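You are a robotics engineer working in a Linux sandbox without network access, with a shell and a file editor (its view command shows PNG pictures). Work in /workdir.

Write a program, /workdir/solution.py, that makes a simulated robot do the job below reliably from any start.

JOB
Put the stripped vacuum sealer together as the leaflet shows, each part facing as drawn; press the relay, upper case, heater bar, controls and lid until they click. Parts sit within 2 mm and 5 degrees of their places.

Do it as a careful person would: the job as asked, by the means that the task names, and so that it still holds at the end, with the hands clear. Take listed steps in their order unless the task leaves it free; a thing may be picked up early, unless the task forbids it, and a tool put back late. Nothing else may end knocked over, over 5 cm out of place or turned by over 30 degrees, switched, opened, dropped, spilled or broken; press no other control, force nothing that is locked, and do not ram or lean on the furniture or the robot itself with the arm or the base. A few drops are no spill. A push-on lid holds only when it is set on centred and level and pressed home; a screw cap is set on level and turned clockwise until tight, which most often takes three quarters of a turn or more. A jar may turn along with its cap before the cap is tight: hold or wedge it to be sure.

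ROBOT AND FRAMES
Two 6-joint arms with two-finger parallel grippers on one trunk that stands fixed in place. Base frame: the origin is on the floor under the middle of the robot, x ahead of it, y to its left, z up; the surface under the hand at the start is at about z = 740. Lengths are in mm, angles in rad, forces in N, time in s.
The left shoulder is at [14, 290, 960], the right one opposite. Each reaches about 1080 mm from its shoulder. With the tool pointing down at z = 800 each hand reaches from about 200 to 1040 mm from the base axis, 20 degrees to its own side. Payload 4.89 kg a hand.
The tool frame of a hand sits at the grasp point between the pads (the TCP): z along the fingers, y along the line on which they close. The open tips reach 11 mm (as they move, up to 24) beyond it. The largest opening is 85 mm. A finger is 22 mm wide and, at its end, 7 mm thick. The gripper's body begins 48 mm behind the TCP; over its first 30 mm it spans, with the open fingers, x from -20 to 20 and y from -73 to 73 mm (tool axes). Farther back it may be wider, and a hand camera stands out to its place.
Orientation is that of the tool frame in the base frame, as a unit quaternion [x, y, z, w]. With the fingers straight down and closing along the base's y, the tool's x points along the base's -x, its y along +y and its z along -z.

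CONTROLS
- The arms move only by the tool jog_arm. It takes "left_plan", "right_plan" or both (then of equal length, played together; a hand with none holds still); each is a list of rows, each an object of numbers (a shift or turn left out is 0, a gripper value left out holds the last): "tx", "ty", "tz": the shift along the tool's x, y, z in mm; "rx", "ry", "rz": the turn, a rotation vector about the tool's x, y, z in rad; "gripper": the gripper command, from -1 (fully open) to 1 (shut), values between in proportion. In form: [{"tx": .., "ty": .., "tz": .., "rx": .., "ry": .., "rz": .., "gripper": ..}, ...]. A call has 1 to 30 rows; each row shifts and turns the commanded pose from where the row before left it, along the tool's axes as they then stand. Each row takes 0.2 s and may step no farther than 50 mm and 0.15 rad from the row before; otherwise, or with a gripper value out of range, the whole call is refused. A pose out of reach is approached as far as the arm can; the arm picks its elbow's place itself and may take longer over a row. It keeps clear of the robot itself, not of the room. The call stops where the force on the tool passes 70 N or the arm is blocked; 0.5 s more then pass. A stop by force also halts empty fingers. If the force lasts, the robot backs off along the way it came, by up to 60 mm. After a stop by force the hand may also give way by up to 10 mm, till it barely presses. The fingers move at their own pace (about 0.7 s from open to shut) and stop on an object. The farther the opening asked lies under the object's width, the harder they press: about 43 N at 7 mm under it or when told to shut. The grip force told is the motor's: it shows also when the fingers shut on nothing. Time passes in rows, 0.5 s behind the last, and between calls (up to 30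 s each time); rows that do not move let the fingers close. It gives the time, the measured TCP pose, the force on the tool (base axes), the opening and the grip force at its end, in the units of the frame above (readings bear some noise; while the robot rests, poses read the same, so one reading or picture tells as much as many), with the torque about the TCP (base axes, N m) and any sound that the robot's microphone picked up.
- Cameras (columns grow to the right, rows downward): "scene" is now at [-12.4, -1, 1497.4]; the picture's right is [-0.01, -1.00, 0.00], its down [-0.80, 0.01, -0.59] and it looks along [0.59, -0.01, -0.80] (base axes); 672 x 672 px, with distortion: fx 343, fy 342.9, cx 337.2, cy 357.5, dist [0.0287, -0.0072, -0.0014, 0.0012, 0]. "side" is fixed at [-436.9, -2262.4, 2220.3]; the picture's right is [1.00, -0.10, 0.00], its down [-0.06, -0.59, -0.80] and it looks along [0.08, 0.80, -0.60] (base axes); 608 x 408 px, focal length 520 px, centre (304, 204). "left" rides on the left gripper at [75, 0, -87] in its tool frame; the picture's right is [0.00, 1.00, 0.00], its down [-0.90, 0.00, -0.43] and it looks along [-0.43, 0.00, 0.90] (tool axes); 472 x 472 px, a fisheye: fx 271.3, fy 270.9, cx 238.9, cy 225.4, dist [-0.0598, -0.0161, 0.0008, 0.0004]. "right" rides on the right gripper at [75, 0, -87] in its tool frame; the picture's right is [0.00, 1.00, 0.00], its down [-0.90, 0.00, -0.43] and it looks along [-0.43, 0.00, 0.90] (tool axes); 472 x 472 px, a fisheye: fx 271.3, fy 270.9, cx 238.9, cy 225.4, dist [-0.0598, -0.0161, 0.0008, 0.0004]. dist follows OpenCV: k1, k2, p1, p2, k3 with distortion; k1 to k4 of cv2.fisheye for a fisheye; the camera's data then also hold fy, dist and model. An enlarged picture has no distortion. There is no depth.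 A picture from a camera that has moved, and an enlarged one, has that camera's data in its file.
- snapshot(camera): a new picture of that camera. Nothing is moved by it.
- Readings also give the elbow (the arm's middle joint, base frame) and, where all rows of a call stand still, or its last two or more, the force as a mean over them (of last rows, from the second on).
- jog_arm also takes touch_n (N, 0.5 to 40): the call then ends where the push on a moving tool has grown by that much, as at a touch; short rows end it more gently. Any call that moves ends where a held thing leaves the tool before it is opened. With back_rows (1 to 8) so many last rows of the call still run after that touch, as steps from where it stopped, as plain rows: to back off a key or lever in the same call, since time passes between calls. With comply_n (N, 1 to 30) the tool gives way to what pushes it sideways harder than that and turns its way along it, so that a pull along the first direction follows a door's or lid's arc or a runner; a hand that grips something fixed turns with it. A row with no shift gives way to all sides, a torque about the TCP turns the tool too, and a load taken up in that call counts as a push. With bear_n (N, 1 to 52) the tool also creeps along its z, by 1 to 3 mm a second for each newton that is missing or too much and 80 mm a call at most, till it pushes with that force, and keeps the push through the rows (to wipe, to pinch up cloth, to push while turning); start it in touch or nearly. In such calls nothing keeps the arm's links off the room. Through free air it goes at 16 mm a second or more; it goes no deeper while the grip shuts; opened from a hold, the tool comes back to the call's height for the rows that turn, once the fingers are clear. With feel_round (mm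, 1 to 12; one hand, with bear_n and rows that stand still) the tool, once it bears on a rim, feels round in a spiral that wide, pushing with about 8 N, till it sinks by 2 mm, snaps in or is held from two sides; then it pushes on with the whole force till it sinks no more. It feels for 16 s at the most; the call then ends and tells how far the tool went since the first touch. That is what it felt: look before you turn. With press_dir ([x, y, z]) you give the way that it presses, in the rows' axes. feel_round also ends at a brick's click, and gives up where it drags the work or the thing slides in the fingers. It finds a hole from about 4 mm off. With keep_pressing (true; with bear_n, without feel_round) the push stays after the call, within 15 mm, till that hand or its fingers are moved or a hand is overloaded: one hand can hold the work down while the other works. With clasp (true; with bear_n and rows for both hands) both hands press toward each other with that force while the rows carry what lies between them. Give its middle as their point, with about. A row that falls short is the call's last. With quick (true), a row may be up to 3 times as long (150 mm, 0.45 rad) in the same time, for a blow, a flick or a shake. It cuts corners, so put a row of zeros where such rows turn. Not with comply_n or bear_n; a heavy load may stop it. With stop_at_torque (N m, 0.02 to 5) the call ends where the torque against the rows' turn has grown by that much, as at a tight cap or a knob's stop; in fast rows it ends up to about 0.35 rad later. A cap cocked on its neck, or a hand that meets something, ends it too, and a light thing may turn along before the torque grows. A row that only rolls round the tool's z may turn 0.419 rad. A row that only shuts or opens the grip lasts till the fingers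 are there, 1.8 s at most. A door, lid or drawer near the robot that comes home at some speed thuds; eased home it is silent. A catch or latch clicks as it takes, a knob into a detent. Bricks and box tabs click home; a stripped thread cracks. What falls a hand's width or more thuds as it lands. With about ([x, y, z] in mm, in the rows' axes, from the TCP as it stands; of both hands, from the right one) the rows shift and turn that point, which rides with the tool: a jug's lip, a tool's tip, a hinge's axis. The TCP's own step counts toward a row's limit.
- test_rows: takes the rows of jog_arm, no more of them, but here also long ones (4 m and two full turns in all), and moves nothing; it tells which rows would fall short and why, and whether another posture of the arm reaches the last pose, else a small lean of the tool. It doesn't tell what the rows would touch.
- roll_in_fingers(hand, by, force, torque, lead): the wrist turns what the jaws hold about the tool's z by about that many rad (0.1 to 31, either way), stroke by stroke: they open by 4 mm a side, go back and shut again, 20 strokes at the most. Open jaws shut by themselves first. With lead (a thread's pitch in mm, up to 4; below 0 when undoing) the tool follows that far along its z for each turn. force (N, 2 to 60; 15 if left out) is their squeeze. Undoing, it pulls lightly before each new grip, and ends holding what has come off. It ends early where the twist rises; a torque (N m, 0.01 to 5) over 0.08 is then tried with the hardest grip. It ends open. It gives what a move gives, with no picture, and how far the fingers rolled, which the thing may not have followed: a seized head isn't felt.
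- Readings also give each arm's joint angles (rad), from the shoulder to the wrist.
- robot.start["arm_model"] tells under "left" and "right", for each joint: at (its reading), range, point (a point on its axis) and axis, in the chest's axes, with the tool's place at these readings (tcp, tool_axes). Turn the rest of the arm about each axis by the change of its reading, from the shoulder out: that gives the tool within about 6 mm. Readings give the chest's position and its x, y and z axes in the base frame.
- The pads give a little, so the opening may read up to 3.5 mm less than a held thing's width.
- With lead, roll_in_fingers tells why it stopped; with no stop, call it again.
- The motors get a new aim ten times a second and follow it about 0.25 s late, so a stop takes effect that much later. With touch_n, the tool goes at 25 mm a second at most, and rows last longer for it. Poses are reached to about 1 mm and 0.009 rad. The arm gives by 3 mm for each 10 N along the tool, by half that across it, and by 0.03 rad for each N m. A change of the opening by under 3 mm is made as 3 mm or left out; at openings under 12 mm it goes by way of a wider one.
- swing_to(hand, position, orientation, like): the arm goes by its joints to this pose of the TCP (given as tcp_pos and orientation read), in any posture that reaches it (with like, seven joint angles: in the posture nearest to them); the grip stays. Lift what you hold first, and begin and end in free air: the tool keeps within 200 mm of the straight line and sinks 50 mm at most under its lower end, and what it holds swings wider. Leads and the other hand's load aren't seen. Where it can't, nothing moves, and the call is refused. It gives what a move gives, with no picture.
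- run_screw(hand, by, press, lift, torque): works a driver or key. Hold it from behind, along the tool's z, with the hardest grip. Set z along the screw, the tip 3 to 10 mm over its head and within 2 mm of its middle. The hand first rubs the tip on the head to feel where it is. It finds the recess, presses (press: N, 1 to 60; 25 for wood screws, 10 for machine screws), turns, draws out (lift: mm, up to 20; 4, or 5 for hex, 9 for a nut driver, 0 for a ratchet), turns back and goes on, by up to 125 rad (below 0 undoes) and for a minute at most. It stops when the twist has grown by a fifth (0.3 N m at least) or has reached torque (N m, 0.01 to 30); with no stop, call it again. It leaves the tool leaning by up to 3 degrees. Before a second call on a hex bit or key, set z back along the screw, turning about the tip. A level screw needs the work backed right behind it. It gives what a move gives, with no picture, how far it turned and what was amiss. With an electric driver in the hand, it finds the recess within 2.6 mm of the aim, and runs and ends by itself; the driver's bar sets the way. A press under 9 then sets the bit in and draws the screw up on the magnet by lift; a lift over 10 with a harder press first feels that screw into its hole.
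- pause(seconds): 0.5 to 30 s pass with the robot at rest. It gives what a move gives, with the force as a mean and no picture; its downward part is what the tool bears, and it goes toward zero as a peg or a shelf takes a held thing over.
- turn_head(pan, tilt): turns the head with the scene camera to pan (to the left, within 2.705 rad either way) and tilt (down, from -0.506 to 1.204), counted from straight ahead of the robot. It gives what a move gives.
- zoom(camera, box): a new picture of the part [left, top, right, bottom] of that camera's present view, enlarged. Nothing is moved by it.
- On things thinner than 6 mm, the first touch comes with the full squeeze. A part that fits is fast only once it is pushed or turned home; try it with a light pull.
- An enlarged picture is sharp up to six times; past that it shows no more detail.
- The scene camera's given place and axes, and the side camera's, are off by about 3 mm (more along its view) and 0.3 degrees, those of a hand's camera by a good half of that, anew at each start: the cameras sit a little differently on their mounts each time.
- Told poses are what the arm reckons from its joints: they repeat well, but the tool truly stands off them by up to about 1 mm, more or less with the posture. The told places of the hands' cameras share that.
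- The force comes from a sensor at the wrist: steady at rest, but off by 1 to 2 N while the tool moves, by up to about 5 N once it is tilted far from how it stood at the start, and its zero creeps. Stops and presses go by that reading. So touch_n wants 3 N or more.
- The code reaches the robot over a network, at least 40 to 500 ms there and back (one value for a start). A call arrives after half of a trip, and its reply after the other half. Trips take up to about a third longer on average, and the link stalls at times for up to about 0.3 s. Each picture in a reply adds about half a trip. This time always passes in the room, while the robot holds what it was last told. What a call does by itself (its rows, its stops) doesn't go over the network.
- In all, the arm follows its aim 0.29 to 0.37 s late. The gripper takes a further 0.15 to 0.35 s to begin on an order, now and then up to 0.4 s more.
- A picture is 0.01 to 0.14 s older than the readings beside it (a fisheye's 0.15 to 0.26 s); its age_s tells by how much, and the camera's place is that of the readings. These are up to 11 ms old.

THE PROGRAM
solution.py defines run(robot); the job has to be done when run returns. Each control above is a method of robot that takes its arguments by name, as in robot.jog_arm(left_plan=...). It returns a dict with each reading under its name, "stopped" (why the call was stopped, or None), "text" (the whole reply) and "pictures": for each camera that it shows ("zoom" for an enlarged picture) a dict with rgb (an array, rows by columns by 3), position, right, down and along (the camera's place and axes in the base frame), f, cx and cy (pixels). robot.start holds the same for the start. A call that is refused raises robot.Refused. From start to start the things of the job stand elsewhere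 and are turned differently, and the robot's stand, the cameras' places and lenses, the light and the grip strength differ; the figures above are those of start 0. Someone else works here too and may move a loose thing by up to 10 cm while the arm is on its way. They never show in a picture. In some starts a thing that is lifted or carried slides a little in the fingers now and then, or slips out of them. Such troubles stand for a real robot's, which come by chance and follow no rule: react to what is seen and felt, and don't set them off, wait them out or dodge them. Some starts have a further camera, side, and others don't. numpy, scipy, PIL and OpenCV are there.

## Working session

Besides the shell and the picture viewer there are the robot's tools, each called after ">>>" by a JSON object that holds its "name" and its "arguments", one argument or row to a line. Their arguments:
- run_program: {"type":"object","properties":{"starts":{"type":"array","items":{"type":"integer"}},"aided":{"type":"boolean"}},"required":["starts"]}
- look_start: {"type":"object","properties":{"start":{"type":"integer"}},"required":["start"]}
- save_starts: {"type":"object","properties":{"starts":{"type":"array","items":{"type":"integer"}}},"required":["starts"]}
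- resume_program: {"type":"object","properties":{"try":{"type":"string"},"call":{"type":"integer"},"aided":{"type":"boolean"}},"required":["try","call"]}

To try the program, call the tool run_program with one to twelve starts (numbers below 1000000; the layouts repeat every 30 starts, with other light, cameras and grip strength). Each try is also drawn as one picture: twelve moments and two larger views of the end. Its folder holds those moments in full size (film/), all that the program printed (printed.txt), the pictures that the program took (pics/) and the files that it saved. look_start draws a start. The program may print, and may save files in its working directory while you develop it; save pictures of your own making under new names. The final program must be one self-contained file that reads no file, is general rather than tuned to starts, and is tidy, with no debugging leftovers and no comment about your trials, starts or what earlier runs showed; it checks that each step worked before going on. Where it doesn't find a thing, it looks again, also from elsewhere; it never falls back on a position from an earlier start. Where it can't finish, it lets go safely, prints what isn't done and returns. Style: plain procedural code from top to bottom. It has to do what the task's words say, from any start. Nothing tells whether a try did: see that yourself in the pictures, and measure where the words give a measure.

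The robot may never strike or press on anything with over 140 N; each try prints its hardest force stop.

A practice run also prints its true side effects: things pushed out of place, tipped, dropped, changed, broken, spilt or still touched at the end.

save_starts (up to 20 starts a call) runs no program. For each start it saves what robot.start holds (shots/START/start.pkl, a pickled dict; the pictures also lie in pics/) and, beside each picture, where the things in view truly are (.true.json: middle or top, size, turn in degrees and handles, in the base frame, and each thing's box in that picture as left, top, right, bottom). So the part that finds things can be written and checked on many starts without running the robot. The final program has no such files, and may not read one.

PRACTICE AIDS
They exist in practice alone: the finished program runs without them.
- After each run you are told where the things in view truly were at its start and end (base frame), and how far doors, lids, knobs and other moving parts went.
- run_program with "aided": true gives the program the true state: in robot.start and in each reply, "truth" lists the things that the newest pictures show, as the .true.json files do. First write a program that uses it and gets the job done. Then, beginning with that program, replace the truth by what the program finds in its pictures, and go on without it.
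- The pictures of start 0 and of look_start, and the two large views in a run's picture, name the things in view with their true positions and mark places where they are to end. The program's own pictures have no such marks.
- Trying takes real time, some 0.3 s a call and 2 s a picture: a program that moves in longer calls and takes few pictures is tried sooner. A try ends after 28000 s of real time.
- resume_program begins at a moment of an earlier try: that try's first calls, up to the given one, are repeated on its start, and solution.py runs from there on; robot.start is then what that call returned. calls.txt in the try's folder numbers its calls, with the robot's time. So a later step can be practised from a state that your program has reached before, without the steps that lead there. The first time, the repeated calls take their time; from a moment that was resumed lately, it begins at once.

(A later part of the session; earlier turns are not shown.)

```bash
cd /workdir; cat src/e_table.py
```

```text
# ---------------------------------------------------------------- what lies on the table
# A thing is a dict with its kind and its pose, which is None while it is lost.

NEAR, FAR, CELL = np.array([200, -700]), np.array([1220, 800]), 4
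PARKS = {'high': (470, 330, 1220), 'aside': (420, 660, 1030)}
QUARTER = np.pi / 2
PLAUSIBLE, FAINTEST = 0.2, 0.08
USUAL_TURN = {'relay': (QUARTER, 0, 0), 'catch': (0, QUARTER, 0)}


def sides(model):
    """The ways in which a part may come to rest after a fall; the broad ones land as they were carried."""
    if is_broad(model):
        return [resting(model)]
    turns = {(0, 0): True, (1, 0): True, (-1, 0): model['symmetry'] == 1,
             (2, 0): model['kind'] not in SAME_FROM_ABOVE + ('valve', 'pump'),
             (0, 1): model['size'][0] < 50 and model['symmetry'] < 4}
    return [resting(model, (x * QUARTER, y * QUARTER, 0)) for (x, y), distinct in turns.items() if distinct]


def model_of(job, thing):
    return job['built'] if thing is job['case'] else MODELS[thing['kind']]


def middle_of(job, thing):
    return carry(thing['pose'], model_of(job, thing)['middle'])


def placed_things(job, but=None):
    return [thing for thing in [job['case'], *job['loose']] if thing is not but and thing['pose'] is not None]


def known_shapes(job, but):
    return [(model_of(job, thing), thing['pose']) for thing in placed_things(job, but)]


def gaps(model, frame, points):
    """How far points lie outside a model's bounding box."""
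    return (np.abs(carry(inverse(frame), points) - model['middle']) - model['size'] / 2).max(-1)


def true_gaps(model, frame, points):
    """The same, but for near points how far they lie outside the model itself."""
    result = gaps(model, frame, points)
    near = carry(inverse(frame), points[result < 7])
    beyond = near @ model['planes'][:, :3].T - model['planes'][:, 3]
    result[result < 7] = np.maximum.reduceat(beyond, model['starts'], 1).min(1)
    return result


def clutter_under(job, points):
    return look_up(job['clutter'], (points[..., :2] + job['slant'] - NEAR) / CELL)


def crowding(job, points, but=None):
    """How much points run into or come near other things; 0 where they are well clear."""
    clutter = clutter_under(job, points)
    cost = 0.25 * np.clip(TABLE + clutter + 5 - points[:, 2], 0, 40)[clutter > 0].sum()
    cost += 20 * np.maximum(TABLE + 0.5 - points[:, 2], 0).sum()
    for thing in placed_things(job, but):
        gap = true_gaps(model_of(job, thing), thing['pose'], points)
        cost += 0.025 * (np.clip(7 - gap, 0, 7) ** 2).sum() + 30 * np.clip(2.5 - gap.min(), 0, 4)
    return cost


def strain(job, hand, frame):
    """How near a tool pose brings the arm to its limits, to the robot itself or to the table; 0 where it is at ease."""
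    arm, points = wrist(hand, frame), wrist_points(hand, frame)
    low = (TABLE + 30 + clutter_under(job, points) - points[:, 2]).max()
    near_trunk = 250 - np.linalg.norm(arm['joints'][:, :2], axis=1).min()
    near_other_arm = 210 - np.linalg.norm(frame[:2, 3] - (168, -334 * SIDE[hand]))
    return (5 * max(arm['stretch'] - 795, 174 - arm['stretch'], near_trunk, near_other_arm, 0) + 4 * max(low, 0)
            + 2000 * max(abs(arm['roll']) - 2.8, 0))


def overlaps(job, thing, frame):
    """Whether a part at a pose would reach over or touch another thing."""
    model = MODELS[thing['kind']]
    points = carry(frame, box_points(model['middle'], model['size'], 10)) * (1, 1, 0) + (TABLE + 4) * UP
    return any(gaps(model_of(job, other), other['pose'], points).min() < 0 for other in placed_things(job, thing))


def perched(job, thing):
    """Whether a part may lie on another thing, so that its height and lean are unsure."""
    return thing['strayed'] and overlaps(job, thing, thing['pose'])


def stray_sightings(job, view, sheet, thing, places, step, others=()):
    """Search for a part that may lie on any of its sides, also leaning on other things or on top of them."""
    model, eye = MODELS[thing['kind']], view['frame'][:3, 3]
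    places = likely_places(sheet, model, places)
    rays, reach = unit(places - eye), np.linalg.norm(places - eye, axis=1)
    near = np.zeros(len(places), bool)
    for other, frame in known_shapes(job, thing):
        for first in range(0, len(places) * is_long(other), 1000):
            some = slice(first, first + 1000)
            hits = strike(other, carry(inverse(frame), eye)[None], rays[some] @ frame[:3, :3])
            reach[some] = np.minimum(reach[some], hits.min(1))
            near[some] |= gaps(other, frame, eye + reach[some, None] * rays[some]) < model['size'].max() / 3
    lean = 0.17 if is_long(model) else 0.35
    leans = [(0, 0, 0), (0, -lean, 0), (0, lean, 0)] + [(-0.2, 0, 0), (0.2, 0, 0)] * is_broad(model)
    leaning = [resting(model, spin_of(spin(by) @ rest[:3, :3])) for rest in sides(model) for by in leans]
    aloft = sightings(view, sheet, model, leaning, (eye + reach[:, None] * rays)[near], step, others, 20, 1)
    found = sightings(view, sheet, model, sides(model), places, step, others, 16) + [
        (rating, frame) for rating, frame in aloft if overlaps(job, thing, levelled(model, frame))]
    return sorted(found, key=lambda entry: -entry[0])


def skyline(job, points):
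    """The height of whatever stands under or just beside each point."""
    heights = TABLE + clutter_under(job, points)
    for thing in placed_things(job):
        corners = box_corners(model_of(job, thing), thing['pose'])
        level = np.column_stack([points[:, :2], np.full(len(points), corners[:, 2].mean())])
        over = gaps(model_of(job, thing), thing['pose'], level) < 15
        heights[over] = np.maximum(heights[over], corners[:, 2].max())
    return heights


def holding(job, hand):
    return job['load'] is not None and job['load']['hand'] == hand


def bulk(job, hand, opening):
    """Points round the hand and what it holds, in the tool frame."""
    if not holding(job, hand):
        return hand_points(opening)
    model = job['load']['model']
    return np.vstack([hand_points(job['load']['span'] + 14),
                      carry(job['load']['held'], box_points(model['middle'], model['size'], 12))])


def travel(job, hand, frames, **options):
    """A move through what should be free air."""
    for path in (frames, frames[-1:]):
        stopped = move(job, hand, path, **options)
        if stopped:
            break
        if np.linalg.norm(here(job, hand)[:3, 3] - frames[-1][:3, 3]) < 3:
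            return
    job['shunned'].append((hand, frames[-1]))
    raise Hitch(f'the {hand} hand ' + ('was stopped on its way' if stopped else 'did not reach its aim'))


def safe_height(job, hand, frame):
    """How high the TCP has to be at a pose for the hand, its load and the wrist to pass over everything."""
    swept = np.vstack([carry(frame, bulk(job, hand, 70)), wrist_points(hand, frame)])
    return frame[2, 3] + (skyline(job, swept) - swept[:, 2]).max() + (12 if holding(job, hand) else 25)


def flight(job, hand, end, then=()):
    """Poses that lead over everything to above an end pose: straight, or else by a place where the arm turns easily."""
    start, roomy = aimed(job, hand), np.array([540, 220 * SIDE[hand], end[2, 3]])
    drawn_in = pose(30 * unit((roomy - start[:3, 3]) * (1, 1, 0))) @ start
    for stops in ([start, end], [drawn_in, pose(roomy, start[:3, :3]), pose(roomy, end[:3, :3]), end]):
        level = max(safe_height(job, hand, frame) for a, b in zip(stops, stops[1:])
                    for frame in [a, *between(hand, a, b, 25, 0.25)])
        path = [raised(frame, max(level - frame[2, 3], 0)) for frame in stops]
        if in_reach(job, hand, [*path, *then]):
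            return path
    job['shunned'].append((hand, end))
    raise Hitch(f'the {hand} hand cannot get there')


def park(job, hand, place):
    if job['parked'].get(hand) != place:
        x, y, z = PARKS[place]
        end = tool_pose((x, SIDE[hand] * y, z), 0)
        *path, over = flight(job, hand, tool_pose((*end[:2, 3], TABLE + 200), 0))
        last = path[-1]
        part_way = pose((*(0.6 * last[:2, 3] + 0.4 * end[:2, 3]), max(last[2, 3], over[2, 3])), last[:3, :3])
        travel(job, hand, [*path, part_way, end], opening=None if holding(job, hand) else 70, settle=True)
        job['parked'][hand] = place


def take_turn(job, hand):
    """Get the other hand out of this one's way."""
    for other in SIDE:
        if other != hand:
            park(job, other, 'aside')
    job['parked'][hand] = None


def hover(job, hand, tool, opening=70, slow=0):
    """Go over everything to a pose. The last part, where something may be in the way, is felt."""
    take_turn(job, hand)
    points = carry(tool, bulk(job, hand, opening))
    slow = max((TABLE + np.maximum(clutter_under(job, points), 40) + 8 - points[:, 2]).max(), slow)
    above = pose(slow * unit(UP - tool[2, 1] * tool[:3, 1])) @ tool
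    travel(job, hand, [*flight(job, hand, above, [tool]), above], opening=opening, settle=True)
    if slow > 0:
        travel(job, hand, [tool], pace=4, settle=True, touch_n=8)


def head_view(job):
    """The whole table as the head's camera sees it."""
    lens = job['lens']['scene']
    corners = [(x, y, TABLE) for x in (NEAR[0], FAR[0]) for y in (NEAR[1], FAR[1])]
    pixels = lens_pixels(lens, camera_frame(lens), corners)
    low, high = np.maximum(pixels.min(0), 0), np.minimum(pixels.max(0), lens['rgb'].shape[1::-1])
    side = max((high - low) / (4, 2)) + 4
    columns, rows = (np.linspace(low[k] + side / 2, high[k] - side / 2, n) for k, n in enumerate((4, 2)))
    picture = mosaic([enlarge(job, 'scene', np.array([x, y]), side) for y in rows for x in columns])
    return make_view(picture, pose((*-job['slant'], 0)) @ camera_frame(picture))


def foreign(job):
    """The pixels of the head's last view that show neither bare table nor a known part."""
    strange = job['overview']['covered'].copy()
    for thing in placed_things(job):
        corners = box_corners(model_of(job, thing), thing['pose'], 5)
        cv2.fillConvexPoly(strange, cv2.convexHull(project(job['overview'], corners).astype(np.int32)), 0)
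    strange = cv2.morphologyEx(strange, cv2.MORPH_OPEN, np.ones((3, 3), np.uint8))
    return cv2.dilate(cv2.morphologyEx(strange, cv2.MORPH_CLOSE, np.ones((5, 5), np.uint8)), None)


def too_big(job, model, strange):
    """Those of the foreign pixels that show things too big to be this part."""
    side = int(1.5 * np.sort(model['size'])[1] / pixel_size(job['overview'], np.r_[(NEAR + FAR) / 2, TABLE])) + 9
    return cv2.morphologyEx(strange, cv2.MORPH_OPEN, np.ones((side, side), np.uint8))


def map_backdrop(job, thing):
    """Note what in the head's view is not a lost part: foreign things that are too big or were there at first.
    A part that was never held may itself have been taken for foreign."""
    job['backdrop'] = too_big(job, MODELS[thing['kind']], foreign(job))
    if thing['handled'] or job['searches'] < 3:
        job['backdrop'] |= job['foreign']


def map_clutter(job):
    """Bound the height of the foreign things. Only leaflets, which lean back, are tall."""
    strange = foreign(job)
    job.setdefault('foreign', strange)
    cells = grid(NEAR, FAR, CELL, TABLE).reshape(-1, (FAR[0] - NEAR[0]) // CELL + 1, 3) - (*job['slant'], 0)
    layers = np.cumprod([look_up(strange, project(job['overview'], cells + (0, 0, z))) for z in range(0, 270, 10)], 0)
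    count = np.cumsum(layers[0], 1)
    depth = CELL * (count - np.maximum.accumulate(np.where(layers[0], 0, count), 1))
    heights = np.minimum(10 * layers.sum(0), np.maximum(1.7 * depth, 140)).astype(np.float32)
    job['clutter'] = cv2.dilate(heights, cv2.getStructuringElement(cv2.MORPH_ELLIPSE, (5, 5)))


def assign(job, finds):
    """Give each thing the best of its finds (rating, thing, pose) that no other thing has taken."""
    for rating, thing, frame in sorted(finds, key=lambda find: -find[0]):
        model = model_of(job, thing)
        middle = carry(frame, model['middle'])
        taken = any(min(gaps(model_of(job, other), other['pose'], middle),
                        gaps(model, frame, middle_of(job, other))) < 3 for other in placed_things(job))
        if thing['pose'] is None and rating >= PLAUSIBLE and not taken:
            thing.update(pose=frame, first=thing['first'] or [np.r_[middle[:2], TABLE]])


def trust(job, thing, frame):
    """How much a find of a lost part counts: less on the backdrop, where it was sought in vain, or far away."""
    model = MODELS[thing['kind']]
    middle = carry(frame, model['middle'])
    doubts = sum(gaps(model, frame, spot) < 5 for spot in job['refuted'])
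    doubts += 1.5 * look_up(job['backdrop'], project(job['overview'], middle))
    return 0.5 ** doubts / (1 + (0 if thing['last'] is None else np.linalg.norm(middle - thing['last']) / 500))


def believe(job, thing, found):
    """Take the best find of a lost part; the longer the search has gone on, the fainter it may be."""
    rating, frame = max(((rating * trust(job, thing, frame), frame) for rating, frame in found),
                        key=lambda entry: entry[0], default=(0, None))
    good = rating > max(0.3 * 0.8 ** job['searches'], FAINTEST)
    thing['pose'] = levelled(MODELS[thing['kind']], frame) if good else None


def survey(job, place='high', stray=None):
    """With the arms parked, see whether the known things still lie where they did, and search for the others.
    A known thing that shows nowhere near is taken to be hidden by an arm."""
    for hand in SIDE:
        park(job, hand, place)
    view = head_view(job)
    sheet = chart(view, job['cast'].setdefault('scene', colour_cast(view['rgb'])), 2)
    job['overview'] = dict({key: sheet[key] for key in ('frame', 'f', 'centre')},
                           covered=(sheet['maps'][CHANNELS['lit wood'], 1:-1, 1:-1] < 0.25).astype(np.uint8))
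    places = grid(NEAR, FAR - 30, 4, TABLE)
    finds, known, strange = [], job['case']['pose'], foreign(job)
    for thing in [job['case'], *job['loose']]:
        if thing is stray or (job['load'] and thing is job['load']['thing']):
            continue
        model, found = model_of(job, thing), []
        step = 4 if model['size'][:2].min() < 100 else 8
        if thing['pose'] is not None:
            middle = middle_of(job, thing)
            rest = pose((-middle[0], -middle[1], -TABLE)) @ thing['pose']
            found = sightings(view, sheet, model, [rest], grid(middle - 12, middle + 12, step, TABLE), step, most=4)
        if not found or found[0][0] < 0.3:
            rest = resting(model, USUAL_TURN.get(thing['kind'], (0, 0, 0)))
            likely = likely_places(sheet, model, places[(places[:, :2] % step < 4).all(1)])
            doubt = 0.4 * too_big(job, model, strange) * (not is_long(model))
            found += [(rating * (1 - look_up(doubt, project(sheet, frame[:3, 3]))), frame)
                      for rating, frame in sightings(view, sheet, model, [rest], likely, step, most=10)]
        if thing['pose'] is not None:
            found = [(rating / (1 + np.linalg.norm(carry(frame, model['middle']) - middle) / 250), frame)
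                     for rating, frame in found] + [(PLAUSIBLE, thing['pose'])]
        finds += [(rating, thing, frame) for rating, frame in found]
        thing['pose'] = None
    assign(job, finds)
    seen = job['case']['pose']
    if known is not None and (seen is None or alike(job['built'], known, seen, 8)):
        job['case']['pose'] = known
    else:
        job['case_sighted'] = False
    if stray:
        map_backdrop(job, stray)
        foreground = unexplained(sheet, known_shapes(job, stray))
        foreground['maps'] *= np.pad(1 - 0.5 * job['backdrop'], 1)
        believe(job, stray, stray_sightings(job, view, foreground, stray, places, 4))
    map_clutter(job)
```

```bash
cd /workdir; cat src/f_pick.py
```

```text
# ---------------------------------------------------------------- choosing a grasp
# A hold on an upright part: the place of the fingertips (x, y, z), their turn in quarters, and the width between them.
# A grasp: the tool's pose, the width, and how much less firm it is than the best.
# A plan is a dict: the hand, the tool's pose in the part's frame, the width, the opening, and what the grasp is for.

KEY_HOLDS = [(0, 0, 8, 0, 14), (0, 0, 8, 1, 20)]
HOLDS = {
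    'valve': [(0, 0, 15, 0, 18), (0, 0, 15, 1, 22)], 'pump': [(22, 0, 17, 0, 27.6)],
    'transformer': [(0, 0, 20, 1, 46), (0, 0, 17, 0, 35.6)], 'pipe': [(0, 0, 5, 0, 10)],
    'filter': [(0, 0, 9, n / 3, 18) for n in range(6)], 'relay': [(0, 0, 9, 0, 15), (0, 0, 9, 1, 20)],
    'board': [(0, 0, 6, 0, 24)], 'upper case': [(0, 40.5, 25, 0, 51)],
    'tray': [(0, 0, 7.5, 0, 16)], 'heater': [(0, 0, 6.5, 0, 10)], 'gasket': [(0, 0, 6, 0, 36)],
    'knob': [(0, 0, 4, n / 3, 24) for n in range(6)], 'catch': [(0, 0, 10, 0, 24), (0, 0, 10, 1, 12)],
    'display': [(0, 0, 8, 0, 20), (0, 0, 8, 1, 44)], 'green key': KEY_HOLDS, 'orange key': KEY_HOLDS,
    'blue key': KEY_HOLDS, 'lid': [(0, 0, 17, 0, 56)],
}


def upright(frame):
    return frame[2, 2] > 0.9


def heading(way):
    return np.arctan2(way[1], way[0])


def grasp_pose(tips, yaw, tilt, span):
    return tool_pose(tips, yaw, tilt) @ pose((0, 0, -tip(span)))


def level_ways(model, frame):
    """The level axes of a resting part, each way round, across which the fingers can span it."""
    axes = [k for k in range(3) if abs(frame[2, k]) < 0.5]
    return [s * unit(frame[:3, k] * (1, 1, 0)) for k, other in (axes, axes[::-1]) for s in (-1, 1)
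            if model['size'][other] < 74]


def centred_grasp(model, frame, tips, yaw, tilt):
    """A grasp that is centred on what lies between the pads, with the width of that."""
    tool = tool_pose(tips, yaw, tilt)
    x, y, _ = carry(inverse(tool) @ frame, model['points']).T
    y = y[np.abs(x) < PAD_WIDTH / 2]
    return tool @ pose((0, (y.min() + y.max()) / 2, -tip(np.ptp(y)))), round(np.ptp(y), 1), 0


def seating_grasps(kind, frame):
    return [(frame @ grasp_pose((x, y, z), (quarters + flip) * QUARTER, 0, span), span, 0)
            for x, y, z, quarters, span in HOLDS[kind] for flip in (0, 2)]


def turning_grasps(kind, frame):
    """Slanted grasps from which a quarter turn of the hand about its closing line stands the part up.
    Where there are none, the turn sets it on another side or on its flat end, from which there are."""
    model, grasps = MODELS[kind], []
    middle, ways = carry(frame, model['middle']), level_ways(model, frame)
    for way in [way for way in ways if way @ frame[:3, 2] > 0.7] or [
            way for way in ways if model['symmetry'] > 1 or way @ frame[:3, 0] < 0.7]:
        foot, low = (box_corners(model, frame) @ np.column_stack([way, UP])).min(0)
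        for yaw, tilt in ((heading(-way), -0.62), (heading(way), QUARTER - 0.62)):
            sine, cosine = abs(np.sin(tilt)), np.cos(tilt)
            out = max(foot + 1.2 + PAD_WIDTH / 2 * cosine - middle @ way, -6 * sine)
            up = max(low + 1.2 + PAD_WIDTH / 2 * sine - middle[2], -6 * cosine)
            grasps.append(centred_grasp(model, frame, middle + out * way + up * UP, yaw, tilt))
    return grasps


def leaning_grasp(model, frame, hold, span, aside, tilt, roll):
    """An upright grasp shifted aside, leant about the fingertips and raised till they clear the table and the part.
    A roll lifts one pad, which must still bite."""
    tips = carry(hold, (aside, 0, tip(span))) - 3 * abs(tilt) * UP
    tool = nudge(grasp_pose(tips, yaw_and_tilt(hold)[0], tilt, span), tips, np.r_[0, 0, 0, roll * hold[:3, 0]])
    pads = carry(tool, [(x, s * (span / 2 + y), tip(span + 14)) for x in (-10, 10) for s in (-1, 1) for y in (7, 13)])
    rise = max(box_corners(model, frame)[:, 2].min() + 1 - pads[:, 2].min(), 0)
    while (tilt or roll) and rise < 15 and true_gaps(model, frame, pads + rise * UP).min() < 0.5:
        rise += 1
    tool = raised(tool, rise)
    x, y, z = carry(inverse(tool) @ frame, model['points']).T
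    bite = tip(span) - z[(np.abs(x) < 9) & (y * np.sign(tool[2, 1]) > span / 2 - 8)].min(initial=tip(span))
    drawback = 10 * abs(tilt) + min(abs(aside), 15) + rise + abs(roll) * (300 + 200 * max(5 - bite, 0))
    return tool, span + 6 * abs(roll), drawback


def fetching_grasps(kind, frame):
    """Any grasps, leaning and off-centre ones too, by which the part can be brought to a better place."""
    model = MODELS[kind]
    holds = seating_grasps(kind, frame) if upright(frame) else [
        centred_grasp(model, frame, carry(frame, model['middle']) - depth * UP, heading(way), 0)
        for way in level_ways(model, frame) for depth in (3, -1)]
    grasps, ends = [], [-0.43, 0.43] if is_long(model) and not is_broad(model) else []
    for hold, span, _ in holds:
        asides = [-8, 8] + [end * np.ptp(box_corners(model, frame) @ hold[:3, 0]) for end in ends]
        grasps += [leaning_grasp(model, frame, hold, span, aside, 0, 0) for aside in asides]
        inward = np.sign(np.cross(UP, hold[:3, 0]) @ hold[:3, 3])
        grasps += [leaning_grasp(model, frame, hold, span, 0, tilt, inward * roll) for tilt in (0, -0.4, 0.4, -0.7, 0.7)
                   for roll in ((0, 0.2, 0.35) if model['symmetry'] < 4 else (0,))]
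    return grasps


def unease(job, hand, tool):
    """What speaks against a tool pose: strain, reaching across, and earlier mishaps near it."""
    mishaps = [(np.linalg.norm((frame - tool)[:2, 3]), np.trace(frame[:3, :3].T @ tool[:3, :3]) > 2.9)
               for other, frame in job['shunned'] if other == hand]
    return (max(strain(job, hand, tool), strain(job, hand, raised(tool, 70)))
            + sum(6 * (apart < 120) + 30 * (apart < 40 and parallel) for apart, parallel in mishaps)
            + 0.02 * max(100 - SIDE[hand] * tool[1, 3], 0) + abs(wrist(hand, tool)['roll']))


def homes(job, seat):
    """The poses in which a part is at home on its seat."""
    return [job['case']['pose'] @ pose(seat['place']) @ twin for twin in twins(MODELS[seat['kind']])[::-1]]


def plans(job, thing, frame, seat, hands, fetching=False):
    """The ways to take up a part that lies at the given pose, the best first."""
    level = levelled(MODELS[thing['kind']], frame)
    purpose, grasps = ('seat', seating_grasps) if upright(level) else ('turn', turning_grasps)
    if fetching:
        purpose, grasps = 'fetch', fetching_grasps
    found = []
    for tool, span, drawback in grasps(thing['kind'], level):
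        hold = inverse(level) @ tool
        tool = frame @ hold
        crowded, opening = min((crowding(job, carry(tool, hand_points(span + room)), thing) + cost, span + room)
                               for room, cost in ((14, 0), (7, 3)))
        swept = grid((-10, -opening / 2), (10, opening / 2), 2.5, tip(span) - 4)
        crowded += crowding(job, carry(tool, swept), thing)
        for hand in hands:
            cost = crowded + drawback + unease(job, hand, tool) + job['detour'] * fetching
            if purpose == 'seat' and job['case']['pose'] is not None:
                cost += min(unease(job, hand, home @ hold) for home in homes(job, seat))
            found.append(dict(cost=cost, hand=hand, hold=hold, span=span, opening=opening, purpose=purpose))
    return sorted(found, key=lambda plan: plan['cost'])


def best_plan(job, thing, seat, hands):
    found = [] if perched(job, thing) else plans(job, thing, thing['pose'], seat, hands)[:1]
    if not found or found[0]['cost'] > job['detour']:
        found += plans(job, thing, thing['pose'], seat, hands, True)[:1]
    if not found:
        lose(job, thing, 'lies so that it cannot be gripped')
    return min(found, key=lambda plan: plan['cost'])


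# ---------------------------------------------------------------- taking parts up and putting them down

SQUEEZE = {'gasket': 6}
WEIGHT = {'pump': 1.3, 'transformer': 3.1, 'upper case': 3.3, 'lid': 1.5}


def lose(job, thing, why):
    job['refuted'].append(middle_of(job, thing))
    if not thing['strayed']:
        thing['last'] = middle_of(job, thing)
    thing['pose'] = None
    raise Hitch(f'the {thing["kind"]} {why}')


def misfit(job, thing, frame):
    """How far a part at a pose would sink into or float over what is under it."""
    model, known = MODELS[thing['kind']], known_shapes(job, thing)
    points = carry(frame, model['points'])
    gap = min(points[:, 2].min() - TABLE, *(true_gaps(other, place, points).min() for other, place in known))
    under = (true_gaps(model, frame, carry(place, other['points'])).min() for other, place in known)
    return max(-gap, min(gap, *under))


def evidence(views, sheet, model, frame, merit, others):
    """How well a fitted pose explains the views: by its colours, and the more the more of its edges show."""
    edges = sum(model['weight'][edges_in(view, model, frame, others)[0]].sum() for view in views)
    marks = stencil(model, frame, sheet['frame'][:3, 3], others)
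    colours = likeness(sheet, model, frame, marks, np.zeros((1, 3)))[1, 0]
    return max(merit - 0.3, 0.01) * edges ** 0.7 * colours


def ranked(job, thing, views, sheet, frames, others):
    """Fit poses of a part to two views, freely along the first one's line of sight: (rating, pose), the best first."""
    model, eye, fits = MODELS[thing['kind']], views[0]['frame'][:3, 3], []
    for frame in frames:
        axes = Rotation.align_vectors([unit(carry(frame, model['middle']) - eye)], [-UP])[0].as_matrix()
        frame, merit = refine(views, model, frame, (2.5, 2.5, 18, 0.08, 0.08, 0.05), others, axes)
        likely = np.abs(frame[2, :3]).max() / max(misfit(job, thing, frame) / 2, 1) ** 0.5
        fits.append((likely * evidence(views, sheet, model, frame, merit, others), frame))
    return sorted(fits, key=lambda entry: -entry[0])


def triangulate(job, hand, thing, first, sheet, frames):
    """Look at a part whose height is unsure from a second place; gives the pose that both views bear out best."""
    model, before = MODELS[thing['kind']], fingers(job, hand)
    aside = min((pose(s * 45 * unit(before[1][:3, 1] * (1, 1, 0)) + 10 * UP) @ aimed(job, hand) for s in (-1, 1)),
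                key=lambda tool: unease(job, hand, tool) + safe_height(job, hand, tool))
    travel(job, hand, [aside], settle=True)
    second = look(job, hand, box_corners(model, thing['pose']), 30)
    near_home = [home for seat in SEATS if seat['kind'] == thing['kind'] for home in homes(job, seat)[:1]
                 if gaps(model, home, middle_of(job, thing)) < 25]
    others = [before, fingers(job, hand), (job['built'], job['case']['pose'])]
    distinct = [frame for n, frame in enumerate(frames)
                if not any(alike(model, frame, other, 4) for other in frames[:n])]
    return ranked(job, thing, [first, second], sheet, near_home + distinct[:10], others)[0][1]


def glance(job, hand, thing, reach, any_side):
    """Search for a thing with the hand's camera, within reach of where it is thought to lie.
    Gives the view, its chart, what else is in it and the finds."""
    model, middle = model_of(job, thing), middle_of(job, thing)
    others = [fingers(job, hand)] + ([] if thing is job['case'] else [(job['built'], job['case']['pose'])])
    view = look(job, hand, box_corners(model, thing['pose']), reach + 6)
    step = np.clip(model['size'][:2].min() / 8, 1.6, 2.6 if any_side and model['size'][1] < 50 else 4)
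    cast = colour_cast(view['rgb'], job['cast'][hand], (0.12, 0.08))
    sheet = chart(view, cast, step / 1.6 / pixel_size(view, middle))
    places = grid(middle - reach, middle + reach, step, TABLE)
    if any_side:
        sheet = unexplained(sheet, known_shapes(job, thing))
        places = places[~hidden(*others[0], places, view['frame'][:3, 3])]
        return view, sheet, others, stray_sightings(job, view, sheet, thing, places, step, others)
    rest = pose((-middle[0], -middle[1], -TABLE)) @ thing['pose']
    return view, sheet, others, sightings(view, sheet, model, [rest], places, step, others)


def locate(job, hand, thing, reach, any_side=False):
    """Find a thing's exact pose with the hand's camera."""
    model, middle, expected = model_of(job, thing), middle_of(job, thing), thing['pose']
    view, sheet, others, found = glance(job, hand, thing, reach, any_side)
    least = max(0.16 * 0.8 ** (job['searches'] * any_side), FAINTEST)
    if not found or found[0][0] < (FAINTEST if any_side and overlaps(job, thing, found[0][1]) else least):
        lose(job, thing, 'is not where it was seen')
    thing['pose'] = levelled(model, found[0][1])
    if np.abs(middle_of(job, thing) - middle)[:2].max() > 30:
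        raise Hitch(f'the {thing["kind"]} lies elsewhere')
    if perched(job, thing):
        frame = triangulate(job, hand, thing, view, sheet, [expected, *(frame for _, frame in found)])
        thing['pose'] = frame if is_broad(model) else levelled(model, frame)
        return view
    views = study(job, hand, model, thing['pose'], 4)
    doubt = (7 if is_long(model) else 3, 3, 0, 0, 0, 8 / model['size'].max())
    fits = []
    for rating, frame in found[:6 if any_side else 3]:
        if rating > 0.55 * found[0][0] and not (any_side and overlaps(job, thing, frame)):
            frame, merit = refine(views, model, frame, doubt, others, spin((0, 0, heading(frame[:3, 0]))))
            reversed_since = frame[:2, 2] @ expected[:2, 2] < -0.7
            fits.append((evidence(views, sheet, model, frame, merit, others) / (1 + 0.5 * reversed_since)
                         if any_side else merit, frame))
    thing['pose'] = max(fits, key=lambda entry: entry[0], default=found[0])[1]
    return views[0]


def overlook(job, spot, yaw):
    """Bring the hand that is best placed high over a spot; tells which hand it is."""
    _, hand, tool = min(((unease(job, hand, tool), hand, tool) for hand in SIDE for tool in (
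        tool_pose(spot + 170 * UP, yaw + flip) for flip in (0, np.pi))), key=lambda option: option[0])
    hover(job, hand, raised(tool, max(safe_height(job, hand, tool) - tool[2, 3], 0)))
    return hand


def vantage(job, hand, thing, grasp):
    """A pose near a grasp from which the camera looks straight down on a part, or along a long part.
    It leans toward the shoulder if the part lies far out."""
    model, yaw = MODELS[thing['kind']], yaw_and_tilt(grasp)[0]
    top = np.r_[middle_of(job, thing)[:2], box_corners(model, thing['pose'])[:, 2].max()]
    if not is_long(model):
        tools = {turn: tool_pose(top + (55 + 0.2 * model['size'].max()) * UP, yaw + turn)
                 @ pose(-job['mount'][hand][:3, 3] * (1, 1, 0)) for turn in np.arange(-6, 6) * np.pi / 6}
    elif upright(thing['pose']):
        tools = {0: tool_pose(grasp[:3, 3] + 110 * UP, yaw)}
    else:
        tools = {turn: tool_pose(top + 110 * UP, yaw + turn) for turn in (-QUARTER, QUARTER)}
    across = unit(np.cross(UP, shoulder(hand) - top))
    options = [(2 * abs(turn) + 250 * lean, nudge(tool, top, np.r_[60 * lean * UP, lean * across]))
               for turn, tool in tools.items() for lean in (0, 0.15, 0.3, 0.45, 0.6)]
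    return min(options, key=lambda option: option[0] + unease(job, hand, option[1])
               + crowding(job, carry(raised(option[1], -10), hand_points(70))))[1]


def examine(job, hand, thing, grasp):
    """Look at a part from near by, to know its place and which side is its foot.
    One that fell and may stand on its head is taken to do so: on its way round, it shows its foot."""
    model = MODELS[thing['kind']]
    hover(job, hand, vantage(job, hand, thing, grasp))
    view = locate(job, hand, thing, 45 if thing['strayed'] or model['size'][0] > 60 else 20, thing['strayed'])
    if perched(job, thing):
        return
    aside = (middle_of(job, thing) - view['frame'][:3, 3]) * (1, 1, 0)
    if thing['kind'] in PLAIN and here(job, hand)[2, 2] < -0.995:
        if np.linalg.norm(aside) > 4:
            travel(job, hand, [pose(aside) @ aimed(job, hand)], settle=True)
            view = locate(job, hand, thing, 8, thing['strayed'])
        thing['pose'] = foot_found(view, model, thing['pose'])
    thing['fell'] = thing['fell'] and upright(thing['pose']) and thing['kind'] in SAME_FROM_ABOVE
    if thing['fell']:
        thing['pose'] = thing['pose'] @ nudge(np.eye(4), model['middle'], np.r_[0, 0, 0, np.pi, 0, 0])


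def gripped(job):
    """The held part's pose."""
    return here(job, job['load']['hand']) @ job['load']['held']


def miss(job, thing, plan, why):
    """Give up a grip."""
    grip(job, plan['hand'], plan['opening'])
    if perched(job, thing):
        lose(job, thing, why)
    thing['strayed'] = True
    raise Hitch(f'the {thing["kind"]} {why}')


def close_on(job, thing, plan):
    """Grip a part and note how it sits in the fingers."""
    hand, tool, span, unsure = plan['hand'], thing['pose'] @ plan['hold'], plan['span'], perched(job, thing)
    hover(job, hand, raised(tool, 6 * unsure), plan['opening'], 40)
    if unsure:
        unloaded = borne(job, hand)
        move(job, hand, [raised(tool, -1)], pace=1, touch_n=4)
    grip(job, hand, max(span - SQUEEZE.get(thing['kind'], 10 + 8 * unsure), 0))
    if not -4.8 - 8 * unsure < finger_gap(job, hand) - span < 2.5 + 8 * unsure or finger_gap(job, hand) < 5:
        miss(job, thing, plan, 'was not between the fingers')
    model = shape(gasket(finger_gap(job, hand) / 36)) if thing['kind'] == 'gasket' else MODELS[thing['kind']]
    tool = here(job, hand)
    slip = inverse(tool) @ thing['pose'] @ plan['hold']
    squared = tool @ pose(slip[:3, 3] * (1, 0, 1), spin(spin_of(slip) * (0, 1, 0))) @ inverse(plan['hold'])
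    others = [fingers(job, hand), (job['built'], job['case']['pose'])]
    frame, merit = refine(study(job, hand, model, squared, 4 + 8 * unsure), model, squared,
                          (3 + 3 * unsure, 0.8, 8 * unsure, 0, 0.3 * unsure, 0.012), others,
                          spin((0, 0, yaw_and_tilt(tool)[0])))
    if 0 < merit < 0.3 and not unsure:
        miss(job, thing, plan, 'was not gripped as planned')
    job['load'] = dict(plan, thing=thing, model=model, held=inverse(tool) @ frame, width=finger_gap(job, hand))
    thing.update(pose=None, handled=True)
    if unsure:
        start = aimed(job, hand)
        travel(job, hand, [raised(start, 20)], pace=4)
        if borne(job, hand) - unloaded > WEIGHT.get(thing['kind'], 0.5) + 1.5:
            move(job, hand, [start], pace=2, touch_n=8)
            release(job, plan['opening'] - span)
            raise Hitch(f'something came up with the {thing["kind"]}')
        travel(job, hand, [raised(start, 60)], pace=10)


def make_room(job, thing, seat, limit):
    """Push a part with the shut fingertips to where it is easier to grip, if that costs less than the limit."""
    model, frame = MODELS[thing['kind']], thing['pose']
    corners, options = box_corners(model, frame), []
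    turns = heading(frame[:3, np.abs(frame[2, :2]).argmin()]) + QUARTER * np.arange(4)
    for way in (np.array([np.cos(turn), np.sin(turn), 0]) for turn in turns):
        tips = np.r_[middle_of(job, thing)[:2], corners[:, 2].min() + 5] - (np.ptp(corners @ way) / 2 + 14) * way
        cost, hand, tool = min(((crowding(job, carry(tool, hand_points(0))) + unease(job, hand, tool), hand, tool)
                                for hand in SIDE for tool in (grasp_pose(tips, turn, 0, 0) for turn in turns)),
                               key=lambda option: option[0])
        for far in (18, 36, 54, 72):
            after = pose(far * way) @ frame
            cost += 5 + crowding(job, carry(raised(after, 5), model['points'][::4]), thing) / 3
            options.append((cost + sum(plan['cost'] for plan in plans(job, thing, after, seat, SIDE, True)[:1]),
                            hand, tool, (far + 5) * way))
    cost, hand, tool, by = min(options, key=lambda option: option[0])
    if cost > limit:
        return
    hover(job, hand, tool, 0, 40)
    shift(job, hand, by, pace=2, touch_n=6)
    thing.update(pose=pose((here(job, hand) - tool)[:3, 3] - 5 * unit(by)) @ frame, strayed=True)
    shift(job, hand, 45 * UP - 3 * unit(by))
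    raise Hitch(f'the {thing["kind"]} needed more room')


def take(job, thing, seat):
    """Take up a part in the best way that is open; a way that fails is shunned from then on.
    A part that is hemmed in, or was twice gripped in vain, is pushed aside; after two more grips it is sought anew."""
    plan = best_plan(job, thing, seat, SIDE)
    hand, tool = plan['hand'], thing['pose'] @ plan['hold']
    try:
        if not thing.pop('known', False):
            examine(job, hand, thing, tool)
            plan = best_plan(job, thing, seat, [hand])
            tool = thing['pose'] @ plan['hold']
        job['grips'] += 1
        if job['grips'] % 6 == 0:
            lose(job, thing, 'could not be taken up')
        if job['grips'] % 6 == 3:
            make_room(job, thing, seat, np.inf)
        if plan['cost'] > 200 and not perched(job, thing):
            make_room(job, thing, seat, plan['cost'] / 2)
        close_on(job, thing, plan)
    except Hitch:
        job['shunned'].append((hand, tool))
        raise
    job.update(searches=0, grips=0)
    return plan


def release(job, room):
    load = job['load']
    load['thing']['pose'] = gripped(job)
    grip(job, load['hand'], load['span'] + room)
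    job['load'] = None


def free_spots(job, model, near):
    """Places on the table with room round them for a part and the fingers, those near a point first."""
    spots = grid((320, -450), (720, 450), 25, TABLE)
    turns = np.arange(16) * np.pi / 8
    ring = np.column_stack([np.cos(turns), np.sin(turns), 0 * turns])
    taken = sum((skyline(job, (spots[:, None] + radius * ring).reshape(-1, 3)) > TABLE).reshape(len(spots), -1).sum(1)
                * 60 / radius for radius in np.arange(10, model['size'].max() / 2 + 75, 15))
    chosen = []
    for spot in spots[np.argsort(taken + 0.01 * np.linalg.norm(spots - near, axis=1))]:
        if len(chosen) < 5 and all(np.linalg.norm(spot - other) > 90 for other in chosen):
            chosen.append(spot)
    return chosen


def put_down(job, seat, stand_up=False):
    """Set the held part on a free place from which it is easy to take again."""
    load = job['load']
    hand, thing, model = load['hand'], load['thing'], MODELS[load['thing']['kind']]
    axes = gripped(job)[:3, :3]
    if stand_up:
        tool = here(job, hand)
        axes = spin(tool[:3, 1] * -np.sign(yaw_and_tilt(tool)[1]) * QUARTER) @ axes
    rest = resting(model, spin_of(levelled(model, pose(axes=axes))))
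    points = bulk(job, hand, None)
    options = []
    for spot in free_spots(job, model, (460, 180 * SIDE[hand], TABLE)) + thing['first']:
        for yaw in np.arange(12) * np.pi / 6:
            frame = flat(*spot, yaw) @ rest
            tool = frame @ inverse(load['held'])
            options.append((crowding(job, carry(raised(tool, 1), points)) + unease(job, hand, tool), frame))
    options = sorted(options, key=lambda option: option[0])[:24]
    frame = min(options, key=lambda option: option[0] + sum(
        plan['cost'] for plan in plans(job, thing, option[1], seat, SIDE)[:1]))[1]
    tool = frame @ inverse(load['held'])
    hover(job, hand, raised(tool, 30 if thing['strayed'] or abs(tool[2, 1]) > 0.1 else 14), None)
    move(job, hand, [raised(tool, -12)], pace=1, touch_n=4)
    release(job, 14)
    thing['pose'] = pose(np.r_[middle_of(job, thing)[:2] - carry(frame, model['middle'])[:2], 0]) @ frame
    thing['known'] = np.abs(frame[2, :3]) @ model['size'] > 80
    shift(job, hand, 45 * UP)
```

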